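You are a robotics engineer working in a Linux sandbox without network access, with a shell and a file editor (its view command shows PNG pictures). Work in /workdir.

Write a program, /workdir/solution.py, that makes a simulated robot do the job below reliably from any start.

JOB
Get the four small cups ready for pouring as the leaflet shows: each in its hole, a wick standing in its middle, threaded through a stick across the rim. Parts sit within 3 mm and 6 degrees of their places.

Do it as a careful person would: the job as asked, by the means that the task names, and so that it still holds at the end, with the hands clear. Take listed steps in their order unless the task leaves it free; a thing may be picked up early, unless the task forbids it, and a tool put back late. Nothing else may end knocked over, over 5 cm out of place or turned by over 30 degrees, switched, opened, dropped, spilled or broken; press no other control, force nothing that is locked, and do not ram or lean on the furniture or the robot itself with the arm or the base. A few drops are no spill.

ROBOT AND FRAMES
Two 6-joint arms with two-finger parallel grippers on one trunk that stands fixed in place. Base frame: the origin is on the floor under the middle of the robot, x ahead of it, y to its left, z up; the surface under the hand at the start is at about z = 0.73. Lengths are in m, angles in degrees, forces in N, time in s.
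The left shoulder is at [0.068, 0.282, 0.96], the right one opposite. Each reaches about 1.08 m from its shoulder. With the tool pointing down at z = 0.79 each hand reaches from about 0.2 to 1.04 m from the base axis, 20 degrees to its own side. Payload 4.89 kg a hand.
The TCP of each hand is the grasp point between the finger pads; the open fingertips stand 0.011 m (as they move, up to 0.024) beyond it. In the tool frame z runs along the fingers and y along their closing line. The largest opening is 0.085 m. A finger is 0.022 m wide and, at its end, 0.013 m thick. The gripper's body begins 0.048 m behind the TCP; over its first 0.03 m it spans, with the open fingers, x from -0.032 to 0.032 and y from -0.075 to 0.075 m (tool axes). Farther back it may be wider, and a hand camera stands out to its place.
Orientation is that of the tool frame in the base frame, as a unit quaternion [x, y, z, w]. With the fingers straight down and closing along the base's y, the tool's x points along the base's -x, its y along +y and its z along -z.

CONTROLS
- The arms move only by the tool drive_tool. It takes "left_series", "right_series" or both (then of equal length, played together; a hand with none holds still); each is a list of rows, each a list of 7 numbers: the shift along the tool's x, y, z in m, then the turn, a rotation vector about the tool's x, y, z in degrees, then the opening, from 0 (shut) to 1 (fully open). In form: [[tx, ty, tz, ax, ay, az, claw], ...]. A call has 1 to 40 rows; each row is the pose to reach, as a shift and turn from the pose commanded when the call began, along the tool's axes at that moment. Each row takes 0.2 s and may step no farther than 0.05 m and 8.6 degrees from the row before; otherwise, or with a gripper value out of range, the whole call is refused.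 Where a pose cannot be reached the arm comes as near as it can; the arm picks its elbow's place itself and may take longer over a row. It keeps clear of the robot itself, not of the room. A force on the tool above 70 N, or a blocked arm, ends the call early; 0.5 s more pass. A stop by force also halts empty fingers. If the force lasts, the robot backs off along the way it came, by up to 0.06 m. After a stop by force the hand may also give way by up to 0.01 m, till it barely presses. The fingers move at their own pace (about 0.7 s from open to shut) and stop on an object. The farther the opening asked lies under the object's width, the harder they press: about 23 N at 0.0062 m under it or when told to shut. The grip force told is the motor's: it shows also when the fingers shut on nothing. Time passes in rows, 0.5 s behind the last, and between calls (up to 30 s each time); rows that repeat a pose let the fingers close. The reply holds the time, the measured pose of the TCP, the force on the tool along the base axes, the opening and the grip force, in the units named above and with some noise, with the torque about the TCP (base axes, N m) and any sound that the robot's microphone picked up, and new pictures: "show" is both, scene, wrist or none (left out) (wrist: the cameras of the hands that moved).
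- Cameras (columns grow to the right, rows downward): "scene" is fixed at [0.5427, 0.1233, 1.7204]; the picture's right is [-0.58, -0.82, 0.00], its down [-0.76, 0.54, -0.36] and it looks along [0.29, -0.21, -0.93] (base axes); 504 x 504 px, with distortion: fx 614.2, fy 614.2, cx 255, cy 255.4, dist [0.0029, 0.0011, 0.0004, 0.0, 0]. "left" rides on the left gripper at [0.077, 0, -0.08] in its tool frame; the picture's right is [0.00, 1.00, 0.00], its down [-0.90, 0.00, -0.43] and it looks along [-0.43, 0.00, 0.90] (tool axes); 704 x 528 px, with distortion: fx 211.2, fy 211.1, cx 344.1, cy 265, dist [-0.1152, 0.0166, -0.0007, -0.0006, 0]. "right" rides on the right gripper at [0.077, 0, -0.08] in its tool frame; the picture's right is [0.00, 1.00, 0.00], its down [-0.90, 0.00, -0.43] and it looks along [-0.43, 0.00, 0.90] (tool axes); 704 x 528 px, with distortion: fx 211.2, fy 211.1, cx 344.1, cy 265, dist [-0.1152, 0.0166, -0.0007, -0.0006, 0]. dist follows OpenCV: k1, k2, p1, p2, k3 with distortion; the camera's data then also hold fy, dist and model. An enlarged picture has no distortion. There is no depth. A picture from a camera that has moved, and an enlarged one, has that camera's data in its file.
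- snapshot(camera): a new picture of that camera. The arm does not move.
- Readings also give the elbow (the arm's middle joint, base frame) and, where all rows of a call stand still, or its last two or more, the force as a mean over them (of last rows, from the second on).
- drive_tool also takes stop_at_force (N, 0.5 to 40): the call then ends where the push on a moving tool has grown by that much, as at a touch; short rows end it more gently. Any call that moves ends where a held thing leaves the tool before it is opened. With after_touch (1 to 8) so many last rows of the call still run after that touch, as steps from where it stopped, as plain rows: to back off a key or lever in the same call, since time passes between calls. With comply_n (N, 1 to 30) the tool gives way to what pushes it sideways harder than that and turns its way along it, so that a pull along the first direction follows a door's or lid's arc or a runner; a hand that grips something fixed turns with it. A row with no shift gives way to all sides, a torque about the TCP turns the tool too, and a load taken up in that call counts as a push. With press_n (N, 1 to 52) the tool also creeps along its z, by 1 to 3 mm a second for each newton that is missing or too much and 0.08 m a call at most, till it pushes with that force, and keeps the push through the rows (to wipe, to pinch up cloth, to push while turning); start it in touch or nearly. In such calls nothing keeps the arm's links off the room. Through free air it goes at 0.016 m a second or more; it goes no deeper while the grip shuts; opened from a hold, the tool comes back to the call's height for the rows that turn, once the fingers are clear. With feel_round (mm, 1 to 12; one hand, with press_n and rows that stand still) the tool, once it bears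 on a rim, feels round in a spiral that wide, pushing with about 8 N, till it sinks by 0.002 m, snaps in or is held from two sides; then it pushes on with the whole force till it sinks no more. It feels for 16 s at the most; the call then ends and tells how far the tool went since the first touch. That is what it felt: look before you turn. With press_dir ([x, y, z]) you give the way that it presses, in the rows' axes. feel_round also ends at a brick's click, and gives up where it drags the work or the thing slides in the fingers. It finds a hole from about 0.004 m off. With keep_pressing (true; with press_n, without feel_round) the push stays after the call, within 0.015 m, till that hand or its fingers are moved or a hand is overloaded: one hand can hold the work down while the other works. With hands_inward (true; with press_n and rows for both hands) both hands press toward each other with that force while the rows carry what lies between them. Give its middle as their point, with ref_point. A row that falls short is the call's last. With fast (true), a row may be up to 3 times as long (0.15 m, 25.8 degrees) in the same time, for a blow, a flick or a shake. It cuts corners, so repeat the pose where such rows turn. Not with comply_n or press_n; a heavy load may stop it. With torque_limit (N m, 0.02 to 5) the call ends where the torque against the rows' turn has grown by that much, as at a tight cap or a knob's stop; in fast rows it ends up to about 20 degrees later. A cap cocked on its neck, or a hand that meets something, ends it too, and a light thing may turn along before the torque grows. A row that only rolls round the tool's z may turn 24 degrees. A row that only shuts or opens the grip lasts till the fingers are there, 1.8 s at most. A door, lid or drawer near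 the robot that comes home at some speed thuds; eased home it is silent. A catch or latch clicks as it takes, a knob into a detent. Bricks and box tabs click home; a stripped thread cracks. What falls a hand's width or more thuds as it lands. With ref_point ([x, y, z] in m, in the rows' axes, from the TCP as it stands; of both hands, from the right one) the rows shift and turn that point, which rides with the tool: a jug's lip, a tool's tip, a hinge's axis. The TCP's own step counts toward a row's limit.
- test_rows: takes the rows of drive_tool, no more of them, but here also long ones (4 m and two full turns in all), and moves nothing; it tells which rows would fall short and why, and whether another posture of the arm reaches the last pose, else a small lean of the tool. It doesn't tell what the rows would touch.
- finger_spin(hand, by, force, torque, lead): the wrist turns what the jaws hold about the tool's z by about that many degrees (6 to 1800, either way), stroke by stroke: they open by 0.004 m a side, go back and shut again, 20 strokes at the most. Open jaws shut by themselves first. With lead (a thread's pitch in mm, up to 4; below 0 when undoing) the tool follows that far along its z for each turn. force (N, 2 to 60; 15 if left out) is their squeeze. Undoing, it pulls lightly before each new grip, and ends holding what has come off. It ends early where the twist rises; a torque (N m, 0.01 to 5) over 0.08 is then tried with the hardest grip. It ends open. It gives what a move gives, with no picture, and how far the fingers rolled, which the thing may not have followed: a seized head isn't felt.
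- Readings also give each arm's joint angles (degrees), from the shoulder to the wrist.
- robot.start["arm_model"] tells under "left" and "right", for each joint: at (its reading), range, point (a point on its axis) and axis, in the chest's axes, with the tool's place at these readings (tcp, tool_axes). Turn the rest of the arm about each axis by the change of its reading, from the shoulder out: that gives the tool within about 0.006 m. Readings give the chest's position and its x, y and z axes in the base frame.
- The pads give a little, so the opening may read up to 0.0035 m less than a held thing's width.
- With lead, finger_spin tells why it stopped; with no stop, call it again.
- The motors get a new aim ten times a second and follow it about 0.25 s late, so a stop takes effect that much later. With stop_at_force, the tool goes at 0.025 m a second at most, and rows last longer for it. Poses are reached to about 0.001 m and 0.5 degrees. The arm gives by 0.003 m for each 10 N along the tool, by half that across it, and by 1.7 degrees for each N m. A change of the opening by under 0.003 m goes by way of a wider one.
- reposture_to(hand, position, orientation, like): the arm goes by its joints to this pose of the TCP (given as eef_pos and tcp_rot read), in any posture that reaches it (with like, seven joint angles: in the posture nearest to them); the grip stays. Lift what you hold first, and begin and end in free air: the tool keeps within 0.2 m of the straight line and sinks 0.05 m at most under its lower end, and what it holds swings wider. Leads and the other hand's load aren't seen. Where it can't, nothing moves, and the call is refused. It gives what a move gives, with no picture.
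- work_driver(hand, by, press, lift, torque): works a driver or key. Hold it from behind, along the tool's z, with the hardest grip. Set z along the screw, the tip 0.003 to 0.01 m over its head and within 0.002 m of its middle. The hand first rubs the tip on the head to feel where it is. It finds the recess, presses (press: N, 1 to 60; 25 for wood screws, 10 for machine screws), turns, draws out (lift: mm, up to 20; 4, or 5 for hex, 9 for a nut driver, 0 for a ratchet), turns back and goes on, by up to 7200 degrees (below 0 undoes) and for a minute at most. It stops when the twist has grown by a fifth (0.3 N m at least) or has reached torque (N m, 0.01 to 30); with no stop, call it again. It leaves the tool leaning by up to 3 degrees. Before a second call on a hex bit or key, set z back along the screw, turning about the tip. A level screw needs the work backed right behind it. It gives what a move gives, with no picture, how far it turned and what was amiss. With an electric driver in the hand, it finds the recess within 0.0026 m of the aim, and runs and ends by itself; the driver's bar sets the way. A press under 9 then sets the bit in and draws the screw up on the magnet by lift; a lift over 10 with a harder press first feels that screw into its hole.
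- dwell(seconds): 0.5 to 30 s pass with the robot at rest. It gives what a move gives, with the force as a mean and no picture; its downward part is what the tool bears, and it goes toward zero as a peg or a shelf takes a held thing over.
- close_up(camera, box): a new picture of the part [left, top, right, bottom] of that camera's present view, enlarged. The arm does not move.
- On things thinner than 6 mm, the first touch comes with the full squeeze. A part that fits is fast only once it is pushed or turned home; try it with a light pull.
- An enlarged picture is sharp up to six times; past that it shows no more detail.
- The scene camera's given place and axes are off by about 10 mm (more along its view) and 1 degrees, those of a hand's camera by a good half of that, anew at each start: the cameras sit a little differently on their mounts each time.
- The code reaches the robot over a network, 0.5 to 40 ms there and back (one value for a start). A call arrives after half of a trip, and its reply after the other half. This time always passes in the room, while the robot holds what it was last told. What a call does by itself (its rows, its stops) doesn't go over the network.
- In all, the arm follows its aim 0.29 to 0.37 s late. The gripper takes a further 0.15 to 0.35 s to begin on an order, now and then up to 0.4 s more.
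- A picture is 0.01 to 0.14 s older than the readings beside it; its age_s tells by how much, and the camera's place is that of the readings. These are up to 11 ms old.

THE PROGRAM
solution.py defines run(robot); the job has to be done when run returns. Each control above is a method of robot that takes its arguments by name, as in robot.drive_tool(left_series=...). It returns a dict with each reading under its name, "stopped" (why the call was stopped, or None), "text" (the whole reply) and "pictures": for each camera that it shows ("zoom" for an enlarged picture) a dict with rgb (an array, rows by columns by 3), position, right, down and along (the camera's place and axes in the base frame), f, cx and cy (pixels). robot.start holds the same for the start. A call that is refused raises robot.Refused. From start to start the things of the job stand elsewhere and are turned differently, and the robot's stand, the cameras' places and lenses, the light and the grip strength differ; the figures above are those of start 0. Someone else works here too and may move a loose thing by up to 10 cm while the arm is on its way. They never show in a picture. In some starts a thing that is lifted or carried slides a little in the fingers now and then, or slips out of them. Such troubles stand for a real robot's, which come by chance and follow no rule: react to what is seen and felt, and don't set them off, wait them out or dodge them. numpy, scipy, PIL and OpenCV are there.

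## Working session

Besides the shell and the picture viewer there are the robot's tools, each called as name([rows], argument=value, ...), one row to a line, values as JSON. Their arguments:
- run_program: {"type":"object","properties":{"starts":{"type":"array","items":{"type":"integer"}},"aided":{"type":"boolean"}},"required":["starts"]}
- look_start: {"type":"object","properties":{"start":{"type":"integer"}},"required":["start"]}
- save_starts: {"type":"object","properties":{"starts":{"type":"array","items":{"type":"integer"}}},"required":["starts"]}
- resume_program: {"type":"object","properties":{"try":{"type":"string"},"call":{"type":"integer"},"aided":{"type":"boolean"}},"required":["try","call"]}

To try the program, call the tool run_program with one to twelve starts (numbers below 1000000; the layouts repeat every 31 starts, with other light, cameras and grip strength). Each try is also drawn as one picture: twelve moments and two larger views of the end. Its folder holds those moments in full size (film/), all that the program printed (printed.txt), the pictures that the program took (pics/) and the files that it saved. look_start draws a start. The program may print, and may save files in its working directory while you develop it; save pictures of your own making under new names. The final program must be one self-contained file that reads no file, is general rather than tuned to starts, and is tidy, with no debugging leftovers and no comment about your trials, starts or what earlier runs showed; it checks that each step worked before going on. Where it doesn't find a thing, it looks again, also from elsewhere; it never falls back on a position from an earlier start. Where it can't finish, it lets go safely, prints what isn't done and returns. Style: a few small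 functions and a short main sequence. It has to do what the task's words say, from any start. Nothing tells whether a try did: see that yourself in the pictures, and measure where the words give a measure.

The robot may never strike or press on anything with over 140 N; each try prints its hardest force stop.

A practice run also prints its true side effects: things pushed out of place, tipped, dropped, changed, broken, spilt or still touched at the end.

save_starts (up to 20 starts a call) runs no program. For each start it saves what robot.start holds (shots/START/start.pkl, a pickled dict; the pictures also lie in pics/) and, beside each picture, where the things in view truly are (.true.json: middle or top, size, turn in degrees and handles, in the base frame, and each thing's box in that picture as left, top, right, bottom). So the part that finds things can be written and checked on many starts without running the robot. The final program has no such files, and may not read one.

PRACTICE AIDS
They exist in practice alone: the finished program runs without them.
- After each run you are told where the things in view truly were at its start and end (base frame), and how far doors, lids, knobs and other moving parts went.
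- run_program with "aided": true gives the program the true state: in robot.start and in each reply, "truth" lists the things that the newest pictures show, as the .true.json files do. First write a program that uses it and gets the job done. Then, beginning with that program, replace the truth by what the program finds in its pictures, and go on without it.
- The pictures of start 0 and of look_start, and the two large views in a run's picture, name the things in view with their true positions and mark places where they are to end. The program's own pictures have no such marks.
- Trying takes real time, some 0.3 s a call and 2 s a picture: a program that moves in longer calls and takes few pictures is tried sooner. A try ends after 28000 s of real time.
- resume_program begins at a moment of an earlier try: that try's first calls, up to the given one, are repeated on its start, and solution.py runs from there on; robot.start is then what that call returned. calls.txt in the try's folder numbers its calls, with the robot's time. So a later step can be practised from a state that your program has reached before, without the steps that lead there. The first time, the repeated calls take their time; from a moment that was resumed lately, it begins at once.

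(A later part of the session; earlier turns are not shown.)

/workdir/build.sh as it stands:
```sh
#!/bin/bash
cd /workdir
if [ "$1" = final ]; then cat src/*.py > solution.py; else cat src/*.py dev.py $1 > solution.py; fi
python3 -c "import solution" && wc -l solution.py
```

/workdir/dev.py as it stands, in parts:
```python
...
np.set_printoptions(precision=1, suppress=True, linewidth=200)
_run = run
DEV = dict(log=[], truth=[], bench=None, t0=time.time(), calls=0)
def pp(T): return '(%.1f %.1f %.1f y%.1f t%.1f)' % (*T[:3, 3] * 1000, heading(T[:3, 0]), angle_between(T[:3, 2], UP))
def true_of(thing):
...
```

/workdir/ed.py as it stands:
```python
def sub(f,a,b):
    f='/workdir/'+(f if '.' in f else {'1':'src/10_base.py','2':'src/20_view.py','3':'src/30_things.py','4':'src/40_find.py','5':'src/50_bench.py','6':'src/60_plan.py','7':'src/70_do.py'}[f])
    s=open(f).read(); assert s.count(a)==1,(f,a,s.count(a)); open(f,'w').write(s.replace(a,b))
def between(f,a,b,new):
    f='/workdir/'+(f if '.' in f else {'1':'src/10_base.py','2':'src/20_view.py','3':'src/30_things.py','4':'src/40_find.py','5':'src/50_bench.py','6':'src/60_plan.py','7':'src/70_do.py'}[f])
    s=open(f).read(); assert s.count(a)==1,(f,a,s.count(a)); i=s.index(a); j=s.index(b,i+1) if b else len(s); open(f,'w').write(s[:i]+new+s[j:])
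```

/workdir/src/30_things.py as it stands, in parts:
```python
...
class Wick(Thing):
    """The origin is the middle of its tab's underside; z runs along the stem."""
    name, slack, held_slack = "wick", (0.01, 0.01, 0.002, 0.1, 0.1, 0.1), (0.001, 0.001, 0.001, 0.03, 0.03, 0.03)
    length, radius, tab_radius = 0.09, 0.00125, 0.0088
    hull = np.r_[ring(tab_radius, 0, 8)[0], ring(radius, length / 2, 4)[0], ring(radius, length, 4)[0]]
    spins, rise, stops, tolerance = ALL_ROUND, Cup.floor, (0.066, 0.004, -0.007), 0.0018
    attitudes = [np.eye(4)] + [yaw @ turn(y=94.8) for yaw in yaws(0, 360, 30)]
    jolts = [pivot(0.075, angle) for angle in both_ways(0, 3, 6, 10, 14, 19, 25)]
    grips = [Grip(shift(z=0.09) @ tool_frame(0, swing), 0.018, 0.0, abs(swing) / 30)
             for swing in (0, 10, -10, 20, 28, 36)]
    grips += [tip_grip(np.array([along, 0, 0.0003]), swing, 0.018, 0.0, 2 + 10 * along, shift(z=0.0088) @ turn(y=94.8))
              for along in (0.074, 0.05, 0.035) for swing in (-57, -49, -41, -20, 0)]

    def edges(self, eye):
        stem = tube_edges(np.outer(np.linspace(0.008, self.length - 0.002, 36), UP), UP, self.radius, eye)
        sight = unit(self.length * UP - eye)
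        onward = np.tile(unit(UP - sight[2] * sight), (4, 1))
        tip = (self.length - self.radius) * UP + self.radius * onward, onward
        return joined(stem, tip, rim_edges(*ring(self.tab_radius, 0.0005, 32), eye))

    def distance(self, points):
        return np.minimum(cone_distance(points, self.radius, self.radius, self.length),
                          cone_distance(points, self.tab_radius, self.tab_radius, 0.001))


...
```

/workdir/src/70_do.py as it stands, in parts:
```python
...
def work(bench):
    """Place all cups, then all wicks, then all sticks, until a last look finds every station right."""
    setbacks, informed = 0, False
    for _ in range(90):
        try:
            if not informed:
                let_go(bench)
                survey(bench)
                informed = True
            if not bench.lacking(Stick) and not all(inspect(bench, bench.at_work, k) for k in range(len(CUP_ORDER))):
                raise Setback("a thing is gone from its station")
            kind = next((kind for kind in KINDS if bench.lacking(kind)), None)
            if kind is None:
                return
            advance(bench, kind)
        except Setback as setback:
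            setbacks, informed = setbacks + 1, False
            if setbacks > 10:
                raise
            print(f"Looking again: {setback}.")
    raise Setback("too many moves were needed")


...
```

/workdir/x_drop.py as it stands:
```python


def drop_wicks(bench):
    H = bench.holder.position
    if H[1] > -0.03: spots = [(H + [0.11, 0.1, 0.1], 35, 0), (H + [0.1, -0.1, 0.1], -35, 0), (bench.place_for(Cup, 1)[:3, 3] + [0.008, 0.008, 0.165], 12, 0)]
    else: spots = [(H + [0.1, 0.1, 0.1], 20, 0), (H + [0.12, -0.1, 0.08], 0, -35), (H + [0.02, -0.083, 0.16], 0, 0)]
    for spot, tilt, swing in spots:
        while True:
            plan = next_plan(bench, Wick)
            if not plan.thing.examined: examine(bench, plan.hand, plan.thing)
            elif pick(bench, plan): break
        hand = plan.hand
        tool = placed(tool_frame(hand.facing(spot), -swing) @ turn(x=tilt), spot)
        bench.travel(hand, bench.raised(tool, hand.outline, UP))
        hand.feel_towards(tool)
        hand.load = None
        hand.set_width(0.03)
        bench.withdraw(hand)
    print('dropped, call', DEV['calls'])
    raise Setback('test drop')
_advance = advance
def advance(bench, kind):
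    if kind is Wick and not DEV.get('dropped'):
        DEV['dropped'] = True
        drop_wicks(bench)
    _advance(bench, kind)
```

```bash
cd /workdir && cat > e9.py <<'EOF'
from ed import *
sub('3','swing, 0.018, 0.0, 2 + 10 * along','swing, 0.013, 0.0, 2 + 10 * along')
sub('7','if setbacks > 10:','if setbacks > MOST_SETBACKS:')
sub('7','for _ in range(90):','for _ in range(MOST_MOVES):')
sub('7','''def advance(bench, kind):''','''MOST_SETBACKS, MOST_MOVES = 12, 100


def advance(bench, kind):''')
sub('dev.py','_run = run\n','_run = run\nMOST_SETBACKS = 4\n')
EOF
python3 e9.py; ./build.sh x_drop.py
```

```text
1749 solution.py
```

run_program(starts=[8,14], aided=true)

```text
start 8: the program ran to its end; ended at 958 s after 493 calls; force stops 0; side effects: none; picture: runs/017_start8/film.png
truly, at the start (base frame, m): small paper cup middle [0.845, -0.046, 0.77], turned 0.0 degrees; long wick middle [0.72, 0.245, 0.784], turned 0.0 degrees; drilled craft stick middle [0.666, -0.28, 0.736], turned 79.0 degrees; small paper cup middle [0.845, 0.12, 0.77], turned 40.0 degrees; long wick middle [0.763, 0.197, 0.784], turned 0.0 degrees; drilled craft stick middle [0.898, -0.263, 0.738], turned -107.0 degrees; small paper cup middle [0.888, -0.148, 0.77], turned 72.0 degrees; long wick middle [0.806, 0.245, 0.784], turned 0.0 degrees; drilled craft stick middle [0.889, -0.331, 0.738], turned -10.0 degrees; small paper cup middle [0.845, 0.037, 0.77], turned 120.0 degrees; long wick middle [0.849, 0.197, 0.784], turned 0.0 degrees; drilled craft stick middle [0.857, -0.26, 0.752], turned -90.0 degrees; polka dot cup holder middle [0.737, -0.005, 0.753], turned -90.0 degrees; cup board middle [0.785, -0.02, 0.74], turned -90.0 degrees
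truly, at the end (base frame, m): small paper cup middle [0.737, 0.119, 0.778], turned 17.0 degrees; long wick middle [0.805, 0.008, 0.744], turned -32.0 degrees; drilled craft stick middle [0.666, -0.28, 0.736], turned 79.0 degrees; small paper cup middle [0.736, 0.037, 0.778], turned 40.0 degrees; long wick middle [0.737, -0.13, 0.797], turned -27.0 degrees; drilled craft stick middle [0.898, -0.263, 0.738], turned -107.0 degrees; small paper cup middle [0.736, -0.047, 0.778], turned 87.0 degrees; long wick middle [0.736, 0.037, 0.797], turned 2.0 degrees; drilled craft stick middle [0.889, -0.331, 0.738], turned -9.0 degrees; small paper cup middle [0.737, -0.13, 0.778], turned 111.0 degrees; long wick middle [0.737, 0.12, 0.797], turned -6.0 degrees; drilled craft stick middle [0.857, -0.26, 0.752], turned -90.0 degrees
e 0.42/0.73 (826.1 48.1 748.5 y63.3 t95.0) err [0.6 0.3 0.6] true y-32.0 t95
  stock 55s views 142 call 441 missing [0, 0, 0]
  plan none 4s
Looking again: no wick is found that can be taken.
    see  holder [156, 157] True 0.78 (736.5 -5.0 767.8 y-0.2 t0.0) err [-0.5  0.   0.8] true y-90.0 t0
    see  orange cup [156, 157] True 0.76 (736.9 119.7 747.8 y44.8 t0.0) err [-0.1  0.7  0.8] true y17.0 t0
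    see  wick [156, 157] True 0.80 (736.5 120.4 752.8 y-30.3 t0.0) err [-0.5  0.4  0.8] true y-6.0 t0
  => orange cup 0 True [-0.2  0.2] old
  => wick 0 True [-0.5  0.9] old
    see  holder [158, 159] True 0.76 (736.7 -4.5 767.8 y-0.2 t0.0) err [-0.3  0.5  0.8] true y-90.0 t0
    see  green cup [158, 159] True 0.73 (736.1 37.6 747.9 y-30.4 t0.0) err [0.1 0.6 0.9] true y40.0 t0
    see  wick [158, 159] True 0.79 (735.9 37.2 752.9 y-30.0 t0.0) err [-0.1  0.2  0.9] true y2.0 t0
  => green cup 1 True [-0.8  0.6] old
  => wick 1 True [-1.   0.3] old
    see  holder [160, 161] True 0.64 (737.0 -5.4 767.8 y-0.3 t0.0) err [-0.1 -0.4  0.8] true y-90.0 t0
    see  blue cup [160, 161] True 0.66 (736.1 -47.0 747.9 y29.7 t0.0) err [ 0.1 -0.   0.9] true y87.0 t0
  => blue cup 2 True [-0.6 -0.1] old
    see  holder [162, 163] True 0.79 (737.1 -4.3 767.8 y-0.1 t0.0) err [0.1 0.7 0.8] true y-90.0 t0
    see  yellow cup [162, 163] True 0.73 (737.0 -129.2 747.9 y-45.3 t0.0) err [-0.   0.8  0.9] true y111.0 t0
    see  wick [162, 163] True 0.77 (736.2 -129.5 752.9 y-45.3 t0.0) err [-0.8  0.5  0.9] true y-27.0 t0
  => yellow cup 3 True [ 0.1 -0.3] old
  => wick 3 True [-0.6 -0.7] old
    found stick (898.4 -264.3 737.6 y73.0 t15.3) err [ 0.4 -1.3 -0.4] true y-107.0 t18
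    found stick (888.5 -331.4 738.9 y-9.4 t19.0) err [-0.5 -0.4  0.9] true y-9.0 t24
    found stick (856.6 -260.5 752.9 y-89.9 t2.0) err [-0.4 -0.5  0.9] true y-90.0 t0
    found stick (665.6 -279.9 734.8 y79.4 t16.3) err [-0.4  0.1 -1.2] true y79.0 t17
    found wick (826.5 47.6 747.3 y63.0 t95.4) err [ 1.2 -0.3 -1. ] true y-32.0 t95
    see  wick [176, 177] True 0.77/0.70 (826.0 47.9 749.0 y62.9 t95.2) err [0.5 0.  0.9] true y-32.0 t95
  stock 48s views 164 call 489 missing [0, 0, 0]
  plan none 3s
Giving up: no wick is found that can be taken.
Not done: the stick at the orange cup's hole.
Not done: the stick at the green cup's hole.
Not done: the wick at the blue cup's hole.
Not done: the stick at the blue cup's hole.
Not done: the stick at the yellow cup's hole.
real 1354 cpu 284 clock 958 calls 493 pictures 178

start 14: the program ran to its end; ended at 1341 s after 679 calls; force stops 0; side effects: none; picture: runs/017_start14/film.png
truly, at the start (base frame, m): small paper cup middle [0.895, -0.096, 0.77], turned 0.0 degrees; long wick middle [0.77, 0.195, 0.784], turned 0.0 degrees; drilled craft stick middle [0.741, -0.397, 0.737], turned -137.0 degrees; small paper cup middle [0.895, 0.07, 0.77], turned 40.0 degrees; long wick middle [0.813, 0.147, 0.784], turned 0.0 degrees; drilled craft stick middle [0.915, -0.369, 0.74], turned -7.0 degrees; small paper cup middle [0.954, -0.231, 0.767], turned 86.0 degrees; long wick middle [0.856, 0.195, 0.784], turned 0.0 degrees; drilled craft stick middle [0.859, -0.31, 0.752], turned -90.0 degrees; small paper cup middle [0.956, -0.019, 0.766], turned 78.0 degrees; long wick middle [0.899, 0.147, 0.784], turned 0.0 degrees; drilled craft stick middle [0.952, -0.308, 0.739], turned 19.0 degrees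; polka dot cup holder middle [0.787, -0.055, 0.753], turned -90.0 degrees; cup board middle [0.835, -0.07, 0.74], turned -90.0 degrees
truly, at the end (base frame, m): small paper cup middle [0.786, 0.069, 0.778], turned 13.0 degrees; long wick middle [0.787, 0.069, 0.797], turned 3.0 degrees; drilled craft stick middle [0.786, 0.068, 0.811], turned -180.0 degrees; small paper cup middle [0.786, -0.013, 0.778], turned 42.0 degrees; long wick middle [0.786, -0.014, 0.797], turned -4.0 degrees; drilled craft stick middle [0.788, -0.096, 0.811], turned 0.0 degrees; small paper cup middle [0.788, -0.096, 0.778], turned 101.0 degrees; long wick middle [0.787, -0.18, 0.797], turned -27.0 degrees; drilled craft stick middle [0.787, -0.179, 0.811], turned 180.0 degrees; small paper cup middle [0.786, -0.18, 0.778], turned 136.0 degrees; long wick middle [0.788, -0.096, 0.797], turned 150.0 degrees; drilled craft stick middle [0.787, -0.014, 0.811], turned 0.0 degrees
810.4 y-0.1 t0.0) err [-1.1  0.1 -0.6] true y0.0 t0
    see  blue cup [189, 190] True 0.62/0.63 (788.0 -95.4 746.9 y30.0 t0.0) err [-0.   0.6 -0.1] true y101.0 t0
    see  wick [189, 190] True 0.74 (787.5 -95.6 751.9 y-30.4 t0.0) err [-0.5  0.4 -0.1] true y150.0 t0
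  => blue cup 2 True [1.  1.1] old
  => wick 2 True [0.5 0.9] old
  => stick 2 True [0.9 0.5] new
    see  holder [191, 192] True 0.82 (786.8 -55.0 766.8 y-0.1 t0.0) err [-0.2  0.  -0.2] true y-90.0 t0
    see  stick [191, 192] True 0.75 (786.7 68.6 810.3 y0.1 t0.0) err [ 0.7  0.6 -0.7] true y-180.0 t0
    see  orange cup [191, 192] True 0.67 (786.1 69.2 746.8 y29.7 t0.0) err [ 0.1  0.2 -0.2] true y13.0 t0
    see  wick [191, 192] True 0.75 (786.5 69.6 751.8 y29.8 t0.0) err [-0.5  0.6 -0.2] true y3.0 t0
  => orange cup 0 True [-0.9 -0.4] old
  => wick 0 True [-0.6  0.1] old
  => stick 0 True [ 0.6 -0.9] old
    see  holder [193, 194] True 0.74 (787.0 -53.5 766.8 y-0.1 t0.0) err [-0.   1.5 -0.2] true y-90.0 t0
    see  stick [193, 194] True 0.70/0.74 (787.4 -13.1 810.4 y0.1 t0.0) err [ 0.4  0.9 -0.6] true y0.0 t0
    see  green cup [193, 194] True 0.65 (786.2 -12.2 746.9 y-30.0 t0.0) err [ 0.2  0.8 -0.1] true y42.0 t0
    see  wick [193, 194] True 0.78 (786.1 -13.1 751.9 y-29.8 t0.0) err [ 0.1  0.9 -0.1] true y-4.0 t0
  => green cup 1 True [-0.9 -0.3] old
  => wick 1 True [-0.9 -1.2] old
  => stick 1 True [ 1.3 -1.1] old
    see  holder [195, 196] True 0.79 (786.8 -54.8 766.8 y-0.1 t0.0) err [-0.2  0.2 -0.2] true y-90.0 t0
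    see  stick [195, 196] True 0.71/0.77 (787.7 -96.0 810.4 y-0.4 t0.0) err [-0.3  0.  -0.6] true y0.0 t0
    see  blue cup [195, 196] True 0.64 (787.8 -95.3 746.9 y30.0 t0.0) err [-0.2  0.7 -0.1] true y101.0 t0
    see  wick [195, 196] True 0.74 (787.1 -95.5 751.9 y-30.4 t0.0) err [-0.9  0.5 -0.1] true y150.0 t0
  => blue cup 2 True [1. 1.] old
  => wick 2 True [0.4 0.8] old
  => stick 2 True [1.9 0.3] old
    see  holder [197, 198] True 0.76 (787.2 -54.3 766.8 y-0.1 t0.0) err [ 0.2  0.7 -0.2] true y-90.0 t0
    see  stick [197, 198] True 0.70/0.77 (787.3 -178.6 810.4 y-0.1 t0.0) err [ 0.3  0.4 -0.6] true y180.0 t0
    see  yellow cup [197, 198] True 0.69 (785.9 -179.6 746.9 y29.8 t0.0) err [-0.1  0.4 -0.1] true y136.0 t0
    see  wick [197, 198] True 0.79 (786.9 -179.2 751.9 y15.0 t0.0) err [-0.1  0.8 -0.1] true y-27.0 t0
  => yellow cup 3 True [-1.2 -0.7] old
  => wick 3 True [-0.1 -0.3] old
  => stick 3 True [1.3 0.2] old
real 1750 cpu 194 clock 1341 calls 679 pictures 199
```

```bash
cd /workdir && ./build.sh && wc -l src/*.py && cat src/10_base.py src/20_view.py
```

```text
1723 solution.py
  298 src/10_base.py
  214 src/20_view.py
  283 src/30_things.py
  144 src/40_find.py
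  323 src/50_bench.py
  161 src/60_plan.py
  204 src/70_do.py
 1627 total
"""Get four paper cups ready for pouring: cups into the holder, a wick into each, a stick over each wick.

Lengths are in metres, angles in degrees, and a pose is a 4 x 4 matrix in the base frame.
"""
import copy
import functools
import itertools
from collections import namedtuple

import cv2
import numpy as np
from scipy.spatial.transform import Rotation

UP = np.array([0.0, 0.0, 1.0])


class Setback(Exception):
    """A step did not work out."""


# ---------------------------------------------------------------- geometry

def shift(x=0.0, y=0.0, z=0.0):
    pose = np.eye(4)
    pose[:3, 3] = x, y, z
    return pose


def turn(x=0.0, y=0.0, z=0.0):
    """The pose that turns by a rotation vector."""
    pose = np.eye(4)
    pose[:3, :3] = cv2.Rodrigues(np.radians([x, y, z]))[0]
    return pose


def yaws(*bounds):
    """The turns about z through a range of angles."""
    return [turn(z=angle) for angle in np.arange(*bounds)]


def rotation_vector(pose):
    return Rotation.from_matrix(pose[:3, :3]).as_rotvec(degrees=True)


def inverse(pose):
    return np.linalg.inv(pose)


def apply(pose, points):
    return points @ pose[:3, :3].T + pose[:3, 3]


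def placed(pose, position):
    """The same orientation at another position."""
    return shift(*(position - pose[:3, 3])) @ pose


def nudged(pose, change):
    """A pose shifted by change[:3] and turned about its origin by change[3:] radians, in base axes."""
    return placed(turn(*np.degrees(change[3:])) @ pose, pose[:3, 3] + change[:3])


def difference(pose, other):
    """The change that nudges another pose into a pose."""
    return np.r_[(pose - other)[:3, 3], np.radians(rotation_vector(pose @ inverse(other)))]


def unit(vectors):
    return vectors / (np.linalg.norm(vectors, axis=-1, keepdims=True) + 1e-12)


def angle_between(a, b):
    return np.degrees(np.arccos(np.clip(unit(a) @ unit(b), -1, 1)))


def heading(vector):
    return np.degrees(np.arctan2(vector[1], vector[0]))


def pointing(axis):
    """A turn that takes z onto an axis and keeps y level."""
    return turn(z=heading(axis)) @ turn(y=angle_between(axis, UP))


def wrapped(angle, period=360):
    return (angle + period / 2) % period - period / 2


def apart(a, b):
    """The level distance between two poses."""
    return np.linalg.norm(a[:2, 3] - b[:2, 3])


def ring(radius, z=0.0, count=48):
    """Points on a level circle about the z axis, and the outward direction at each."""
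    angles = (np.arange(count) + 0.5) * 2 * np.pi / count
    outward = np.c_[np.cos(angles), np.sin(angles), np.zeros(count)]
    return radius * outward + z * UP, outward


def block(half_x, half_y, low, high):
    """The corners of a box about the z axis."""
    return np.array(list(itertools.product((-half_x, half_x), (-half_y, half_y), (low, high))))


# ---------------------------------------------------------------- the arms

FULL_OPENING = 0.085
POINTING_DOWN = turn(y=180)
CAMERA_MOUNT = shift(0.077, 0, -0.08) @ turn(z=90) @ turn(x=-25.5)
SHOULDERS = {"left": np.array([0.06, 0.42, 0.96]), "right": np.array([0.06, -0.42, 0.96])}
TOOL_LENGTH, WRIST_OFFSET, WRIST_LINK, ARM_RADIUS = 0.242, 0.134, 0.1, 0.075
LONGEST_STRETCH, DEEPEST_DIP = 0.806, 0.05


def tool_frame(yaw=0.0, pitch=0.0):
    """Fingers down with the camera behind them, facing along yaw and swung forward by pitch."""
    return turn(z=yaw) @ POINTING_DOWN @ turn(y=-pitch)


def yaw_and_lean(pose):
    """Split a tool's orientation into its yaw and the lean that follows, as a rotation vector."""
    axis = -pose[:3, 2]
    lean = unit(np.cross(UP, axis)) * angle_between(UP, axis)
    return heading(-(turn(*-lean) @ pose)[:3, 0]), lean


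def straight_way(start, goal, step):
    """Tool poses along a straight line; the yaw never passes round behind the wrist."""
    (yaw0, lean0), (yaw1, lean1) = yaw_and_lean(start), yaw_and_lean(goal)
    travel, swing = goal[:3, 3] - start[:3, 3], np.hypot(yaw1 - yaw0, np.linalg.norm(lean1 - lean0))
    count = int(max(np.linalg.norm(travel) / step, swing / 7.5)) + 1
    return [placed(turn(*(lean0 + t * (lean1 - lean0))) @ tool_frame(yaw0 + t * (yaw1 - yaw0)),
                   start[:3, 3] + t * travel) for t in np.arange(1, count + 1) / count]


def way_out(tool):
    """The most upward direction in which open fingers slide off what lies between them."""
    return unit(UP - tool[2, 1] * tool[:3, 1])


def fingertip(width):
    """How far the fingertips stand beyond the TCP at an opening."""
    return np.sqrt(0.0575 ** 2 - (width / 2 - 0.0057) ** 2) - 0.033


def finger_parts(width):
    """The fingers and their links as wedges of eight corners each, in the tool frame."""
    gap, tip = width / 2, fingertip(width)
    slices = [(tip, 0.011, gap, gap + 0.008), (tip - 0.004, 0.011, gap, gap + 0.008),
              (tip - 0.007, 0.011, gap, gap + 0.014), (tip - 0.036, 0.011, gap, gap + 0.016),
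              (tip - 0.041, 0.02, gap, gap + 0.033), (-0.05, 0.02, gap, 0.075)]
    return [np.array([[x, side * y, z] for z, half, inner, outer in pair
                      for x in (-half, half) for y in (inner, outer)])
            for side in (-1, 1) for pair in zip(slices, slices[1:])]


def skin(corners, spacing):
    """Points all over the faces of a wedge or box of eight corners."""
    points = corners.reshape(2, 2, 2, 3)
    for axis in range(3):
        count = int(np.linalg.norm(np.diff(points, axis=axis), axis=-1).max() / spacing) + 2
        points = np.linspace(points.take(0, axis), points.take(1, axis), count, axis=axis)
    on_face = np.ones(points.shape[:3], bool)
    on_face[1:-1, 1:-1, 1:-1] = False
    return points[on_face]


GRIPPER_BODY = np.r_[skin(block(0.036, 0.078, -0.08, -0.047), 0.02), skin(block(0.045, 0.045, -0.17, -0.08), 0.045),
                     skin(block(0.04, 0.03, -0.12, -0.062) + [0.068, 0, 0], 0.02),
                     skin(block(0.06, 0.06, -0.3, -0.17), 0.065)]


@functools.cache
def gripper_points(width):
    fingers = [skin(part, 0.0058 if part[:, 2].min() > -0.03 else 0.02) for part in finger_parts(width)]
    return np.unique(np.concatenate([*fingers, GRIPPER_BODY]).round(5), axis=0)


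class Hand:
    """One arm with its gripper and its camera."""

    def __init__(self, robot, side):
        self.robot, self.side, self.sign = robot, side, np.sign(SHOULDERS[side][1])
        self.reply = robot.start
        self.commanded = self.pose
        self.lens = robot.start["pictures"][side]
        self.asked_width = min(self.width, FULL_OPENING)
        self.mount_error, self.calibrated = np.eye(4), False
        self.place_errors, self.wall = [], -np.inf
        self.load, self.load_in_tool, self.grip = None, None, None

    @property
    def width(self):
        return self.reply[self.side + "_width"]

    @property
    def pose(self):
        rotation = Rotation.from_quat(self.reply[self.side + "_tcp_rot"]).as_rotvec(degrees=True)
        return shift(*self.reply[self.side + "_eef_pos"]) @ turn(*rotation)

    @property
    def outline(self):
        """Points on the gripper and on what it holds, in the tool frame."""
        points = gripper_points(round(self.asked_width, 3))
        return points if self.load is None else np.r_[points, apply(self.load_in_tool, self.load.hull)]

    def facing(self, position):
        """The yaw in which the arm points at a position."""
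        return heading(position - SHOULDERS[self.side])

    def reaches(self, pose):
        wrist = pose[:3, 3] - TOOL_LENGTH * pose[:3, 2] - SHOULDERS[self.side]
        aside = np.arcsin(min(1.0, WRIST_OFFSET / np.hypot(*wrist[:2]))) * self.sign
        swing = np.arctan2(wrist[1], wrist[0]) + aside
        ahead, across = np.array([np.cos(swing), np.sin(swing), 0]), np.array([-np.sin(swing), np.cos(swing), 0])
        link = unit(np.cross(pose[:3, 2], across))
        forearm_end = wrist - WRIST_LINK * link
        outermost = SHOULDERS[self.side][1] + min(forearm_end @ ahead * ahead[1], wrist[1]) - ARM_RADIUS
        return (0.3 < np.hypot(forearm_end @ ahead, forearm_end[2]) < LONGEST_STRETCH
                and forearm_end[2] > -DEEPEST_DIP and outermost > self.wall
                and angle_between(link, -pose[:3, 0]) < 150 and abs(yaw_and_lean(pose)[0]) < 165)

    def drive(self, poses, width=None, **options):
        """Play tool poses as rows, and tell whether they were stopped early.

        Rows count from the commanded pose. The joints' friction leaves each reading a little off it, so its
        estimate follows the readings only in part, unless the arm has set it anew.
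        """
        widths = np.broadcast_to(self.asked_width if width is None else width, len(poses))
        steps, self.asked_width = inverse(self.commanded) @ poses, widths[-1]
        rows = [np.r_[step[:3, 3], rotation_vector(step), np.clip(width / FULL_OPENING, 0, 1)].tolist()
                for step, width in zip(steps, widths)]
        try:
            self.reply = self.robot.drive_tool(**{self.side + "_series": rows}, **options)
        except self.robot.Refused as refusal:
            raise Setback(f"a move of the {self.side} hand was refused: {refusal}") from None
        miss = difference(self.pose, poses[-1])
        anew = self.reply["stopped"] or "press_n" in options or np.linalg.norm(miss[:3]) > 0.004
        self.commanded = self.pose if anew else nudged(poses[-1], miss / 4)
        return bool(self.reply["stopped"])

    def follow(self, goals, step, width=None, **options):
        """Go through the goals in turn and come to rest at the last; tell whether a stop came first."""
        legs = zip((self.commanded, *goals), goals)
        way = [pose for start, goal in legs for pose in straight_way(start, goal, step)]
        parts = [way[first:first + 38] for first in range(0, len(way), 38)]
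        return any(self.drive(rows + rows[-1:] * 2, width, **options) for rows in parts)

    def move(self, *goals, width=None):
        if self.follow(goals, 0.045, width):
            raise Setback(f"the {self.side} hand was stopped: {self.reply['stopped']}")

    def feel_towards(self, goal, step=0.004):
        """Go slowly to a goal, and tell whether a touch ended the way."""
        return self.follow([goal], step, stop_at_force=2.0)

    def settle(self, goal, point, tolerance):
        """Come down to a goal afresh until a point that rides on the tool is well over its place."""
        for _ in range(6):
            if apart(self.pose @ point, goal @ point) < tolerance:
                break
            self.move(shift(z=0.002) @ goal, goal)

    def set_width(self, width):
        self.drive([self.commanded] * 3, width)

    def close_to(self, width, steps):
        """Close the fingers, the last of the way in small steps so as not to dent a soft thing."""
        if steps > 1:
            self.drive([self.commanded] * steps, np.linspace(width + 0.007, width, steps))
        self.set_width(width)

    def pinches(self):
        """Whether something keeps the fingers from closing; a soft thing may take a second reading to feel."""
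        for _ in range(2):
            if (self.width > self.asked_width + 0.0012
                    or self.asked_width > 0 and self.reply[self.side + "_gripper_force"] > 0.35):
                return True
            self.set_width(self.asked_width)
        return False

    def photograph(self, points):
        """An enlarged picture from the hand's camera that takes in the points."""
        seen = apply(inverse(self.pose @ CAMERA_MOUNT @ self.mount_error), points)
        seen[:, 2] = np.maximum(seen[:, 2], 0.02)
        lens, size = self.lens, np.array(self.lens["rgb"].shape[1::-1])
        matrix = np.array([[lens["f"], 0, lens["cx"]], [0, lens.get("fy", lens["f"]), lens["cy"]], [0, 0, 1]])
        pixels = cv2.projectPoints(seen, np.zeros(3), np.zeros(3), matrix, lens.get("dist"))[0][:, 0]
        middle = np.clip((pixels.min(0) + pixels.max(0)) / 2, size / 8, size * 7 / 8)
        half = np.maximum(np.ptp(pixels, axis=0) / 2, size / 12)
        box = np.r_[np.maximum(middle - half, 0), np.minimum(middle + half, size)]
        picture = self.robot.close_up(camera=self.side, box=[int(v) for v in box])["pictures"]["zoom"]
        axes = Rotation.from_matrix(np.c_[picture["right"], picture["down"], picture["along"]])
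        camera = shift(*picture["position"]) @ turn(*axes.as_rotvec(degrees=True))
        self.place_errors.append((camera @ inverse(CAMERA_MOUNT) - self.pose)[:3, 3])
        camera = shift(*-np.median(self.place_errors, axis=0)) @ camera
        return View(picture, self, camera @ inverse(CAMERA_MOUNT))


# ---------------------------------------------------------------- pictures

class View:
    """An undistorted picture from a hand's camera, with the tool's pose at that moment."""

    def __init__(self, picture, hand, tool):
        self.hand, self.tool = hand, tool
        self.focal, self.centre = picture["f"], np.array([picture["cx"], picture["cy"]])
        rgb = picture["rgb"].astype(np.float32)
        self.image = cv2.GaussianBlur(rgb / np.float32(np.percentile(rgb, 70) + 1), (0, 0), 0.7)
        self.hidden_below = np.full(rgb.shape[:2], np.inf, np.float32)
        self.hidden_below[3:-3, 3:-3] = 0
        for part in finger_parts(hand.width):
            self.hide(apply(tool, part), 0.001 if hand.calibrated else 0.008)

    @property
    def camera(self):
        return self.tool @ CAMERA_MOUNT @ self.hand.mount_error

    @property
    def eye(self):
        return self.camera[:3, 3]

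    @property
    def clear(self):
        return np.uint8(self.hidden_below == 0)

    def pixels(self, points):
        seen = apply(inverse(self.camera), points)
        return seen[..., :2] / np.maximum(seen[..., 2:], 0.01) * self.focal + self.centre

    def points_at(self, pixels, z):
        """The points on a level plane that are seen at some pixels."""
        sights = np.insert((pixels - self.centre) / self.focal, 2, 1, axis=-1) @ self.camera[:3, :3].T
        return self.eye + sights * (z - self.eye[2]) / np.minimum(sights[..., 2:], -0.1)

    def pixel_size(self, points):
        return apply(inverse(self.camera), points)[..., 2] / self.focal

    def outline(self, points):
        return cv2.convexHull(np.clip(self.pixels(points), -5000, 5000).round().astype(np.int32))

    def hide(self, corners, margin, window=None):
        """Leave out of account what a convex body covers below its top, but for a window in it."""
        grown = (corners[:, None] + block(margin, margin, -margin, margin)).reshape(-1, 3)
        cover = cv2.fillConvexPoly(np.zeros_like(self.hidden_below), self.outline(grown), corners[:, 2].max())
        if window is not None:
            cv2.fillConvexPoly(cover, self.outline(window), 0)
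        self.hidden_below = np.maximum(self.hidden_below, cover)

    def sees(self, points):
        column, row = np.clip(self.pixels(points).round(), 0, np.array(self.image.shape[1::-1]) - 1).astype(int).T
        return points[..., 2] > self.hidden_below[row, column].T

    def colours(self, pixels):
        """The colours at a two-dimensional array of pixels."""
        found = cv2.remap(self.image, pixels.astype(np.float32), None, cv2.INTER_LINEAR,
                          borderMode=cv2.BORDER_REPLICATE)
        return found.reshape(*pixels.shape[:2], -1)

    def onto_level(self, points, z):
        """Where the lines of sight through points meet a level plane."""
        sight = points - self.eye
        return self.eye + sight * (z - self.eye[2]) / sight[..., 2:]

    def with_image(self, image):
        other = copy.copy(self)
        other.image = image
        return other


def saturated(contrast):
    return contrast ** 2 / (contrast ** 2 + 0.06 ** 2)


def find_edges(view, thing, pose, reach):
    """Look across each edge of a thing for the picture's edge, about as far as reach.

    A thing's tint asks for edges whose inside holds more of that colour mix; without one, any edge will do.
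    Gives the points, their normals, the offsets found, the edges' strengths and the pixel size.
    """
    points, normals = thing.edges(apply(inverse(pose), view.eye))
    points, normals = apply(pose, points), normals @ pose[:3, :3].T
    seen = view.sees(points)
    points, normals = points[seen], normals[seen]
    if not len(points):
        return points, normals, np.zeros(0), np.zeros(0), np.zeros(0)
    pixel = view.pixel_size(points)
    steps, reach = np.linspace(-3, 3, 37), np.maximum(reach, pixel)
    middle = view.pixels(points)[:, None]
    across = (view.pixels(points + 1e-4 * normals)[:, None] - middle) / 1e-4
    line = middle + across * (reach[:, None] * steps)[..., None]
    span = across * np.maximum(1.1 * pixel, reach / 8)[:, None, None]
    inner, outer = view.colours(line - span), view.colours(line + span)
    if thing.tint is None:
        contrast = np.linalg.norm(inner - outer, axis=2) / np.sqrt(3)
    else:
        contrast = np.maximum((inner - outer) @ np.array(thing.tint), 0)
    contrast = contrast / (0.3 + 0.7 * inner.mean(axis=(1, 2)))[:, None]
    before, here, after = contrast[:, :-2], contrast[:, 1:-1], contrast[:, 2:]
    strength = saturated(here) * (here >= before) * (here >= after)
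    best = np.arange(len(points)), np.argmax(strength * np.exp(-steps[1:-1] ** 2 / 2), axis=1)
    between = (before - after)[best] / np.minimum(2 * (before + after - 2 * here)[best], -1e-6)
    offsets = (steps[1:-1][best[1]] + np.clip(between, -0.5, 0.5) / 6) * reach
    return points, normals, offsets, strength[best], pixel


def robust_step(rows, offsets, strengths, pixel, reach, prior, slack):
    """The change that explains the offsets best, heeding no stray ones; slack ties it to a prior."""
    change = np.zeros(rows.shape[1])
    scale, hold = np.maximum(reach / 2, pixel / 2), 1 / np.square(slack)
    for _ in range(4):
        weights = strengths / (1 + ((offsets - rows @ change) / scale) ** 2) / (2 * np.maximum(reach / 2, pixel)) ** 2
        change = np.linalg.solve(rows.T * weights @ rows + np.diag(hold), rows.T * weights @ offsets + hold * prior)
    return change


def motion_rows(points, normals, pivot):
    """How a small shift and a small turn about a pivot move edges along their normals."""
    return np.c_[normals, np.cross(points - pivot, normals)]


FREE = (0.02, 0.02, 0.02, 0.3, 0.3, 0.3)
LEVEL = (0.02, 0.02, 1e-6, 1e-6, 1e-6, 0.3)
UPRIGHT = (0.01, 0.01, 1e-4, 0.002, 0.002, 0.01)


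def fit(thing, pose, views, reach, finest=0.0003, slack=FREE):
    """Draw a pose onto the edges in the views, looking ever less far for them."""
    total = np.zeros(6)
    for distance in np.geomspace(reach, finest, 4 + int(2 * np.log2(reach / finest))):
        found = [find_edges(view, thing, pose, distance) for view in views]
        points, normals, offsets, strengths, pixel = map(np.concatenate, zip(*found))
        change = robust_step(motion_rows(points, normals, pose[:3, 3]), offsets, strengths, pixel,
                             distance, -total, slack)
        pose, total = nudged(pose, change), total + change
    return pose


def support(thing, pose, views):
    """The share of a thing's edges in view that the pictures bear out, and the number of those edges."""
    found = [find_edges(view, thing, pose, 0.0005) for view in views]
    _, _, offsets, strengths, pixel = map(np.concatenate, zip(*found))
    borne_out = strengths * np.exp(-(offsets / np.maximum(0.0006, pixel)) ** 2)
    return borne_out.sum() / max(len(offsets), 40), len(offsets)


class Area:
    """A level grid of cells about a centre; rows run along x and columns along y."""

    def __init__(self, centre, half, step):
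        self.centre, self.half, self.step = np.array(centre), half, step
        self.corner = self.centre - [*half, 0]
        self.shape = [int(2 * length / step) + 1 for length in half]

    def raised(self, rise, step=0.002):
        return Area(self.centre + rise * UP, self.half, step)

    def resample(self, view, image, rise=0.0):
        """An image of a view as seen from straight above, with zeros where the view shows nothing."""
        lens = np.array([[view.focal, 0, view.centre[0]], [0, view.focal, view.centre[1]], [0, 0, 1]])
        cells = np.c_[[0, self.step, 0, 0], [self.step, 0, 0, 0], [*self.corner + rise * UP, 1]]
        return cv2.warpPerspective(image, lens @ inverse(view.camera)[:3] @ cells, self.shape[::-1],
                                   flags=cv2.INTER_LINEAR | cv2.WARP_INVERSE_MAP)

    def peaks(self, scores, count, spacing):
        """The cells and positions of the highest scores, no two nearer than spacing."""
        scores, found, gap = scores.copy(), [], int(spacing / self.step)
        for _ in range(count):
            row, column = np.unravel_index(np.argmax(scores), scores.shape)
            found.append(((row, column), self.corner + self.step * np.array([row, column, 0])))
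            scores[max(row - gap, 0):row + gap + 1, max(column - gap, 0):column + gap + 1] = -np.inf
        return found


def match_outline(view, thing, area, attitudes, count):
    """The likeliest poses of a thing, from sliding its outline over the view as seen from above."""
    plan = cv2.GaussianBlur(area.resample(view, view.image @ np.float32(thing.tint)), (0, 0), 1.2)
    slopes = np.stack(np.gradient(plan)) * cv2.erode(area.resample(view, view.clear), np.ones((9, 9)))
    slopes /= np.linalg.norm(slopes, axis=0) + 0.012
    maps = []
    for attitude in attitudes:
        pose = shift(*area.centre) @ attitude
        points, normals = thing.edges(apply(inverse(pose), view.eye))
        on_plan = view.onto_level(apply(pose, points), area.centre[2])
        inward = unit(view.onto_level(apply(pose, points - 1e-4 * normals), area.centre[2]) - on_plan)
        cells = np.round((on_plan - area.centre)[:, :2] / area.step).astype(int)
        size = np.abs(cells).max(axis=0)
        kernels = np.zeros((2, *(2 * size + 1)), np.float32)
        for axis in (0, 1):
            np.add.at(kernels[axis], tuple((cells + size).T), inward[:, axis] / len(cells))
        maps.append(sum(cv2.filter2D(slopes[axis], -1, kernels[axis], borderType=cv2.BORDER_CONSTANT)
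                        for axis in (0, 1)))
    best = np.argmax(maps, axis=0)
    return [shift(*position) @ attitudes[best[cell]]
            for cell, position in area.peaks(np.max(maps, axis=0), count, 0.02)]


def calibrate(hand, holder, views, doubt=0.008):
    """Find how the hand's camera really sits on its mount, from views of the holder's holes."""
    pose, total = holder.pose, np.zeros(12)
    slack = (0.02, 0.02, 0.02, 1e-6, 1e-6, 0.1, 0.01, 0.01, 0.01, 0.02, 0.02, 0.02)
    for reach in np.geomspace(doubt, 0.0003, 14):
        found = []
        for view in views:
            points, normals, *rest = find_edges(view, holder, pose, reach)
            of_camera = motion_rows(points, normals, view.eye) @ np.kron(np.eye(2), view.camera[:3, :3])
            found.append((np.c_[motion_rows(points, normals, pose[:3, 3]), -of_camera], *rest))
        change = robust_step(*map(np.concatenate, zip(*found)), reach, -total, slack)
        pose, total = nudged(pose, change[:6]), total + change
        hand.mount_error = hand.mount_error @ nudged(np.eye(4), change[6:])
    return pose
```

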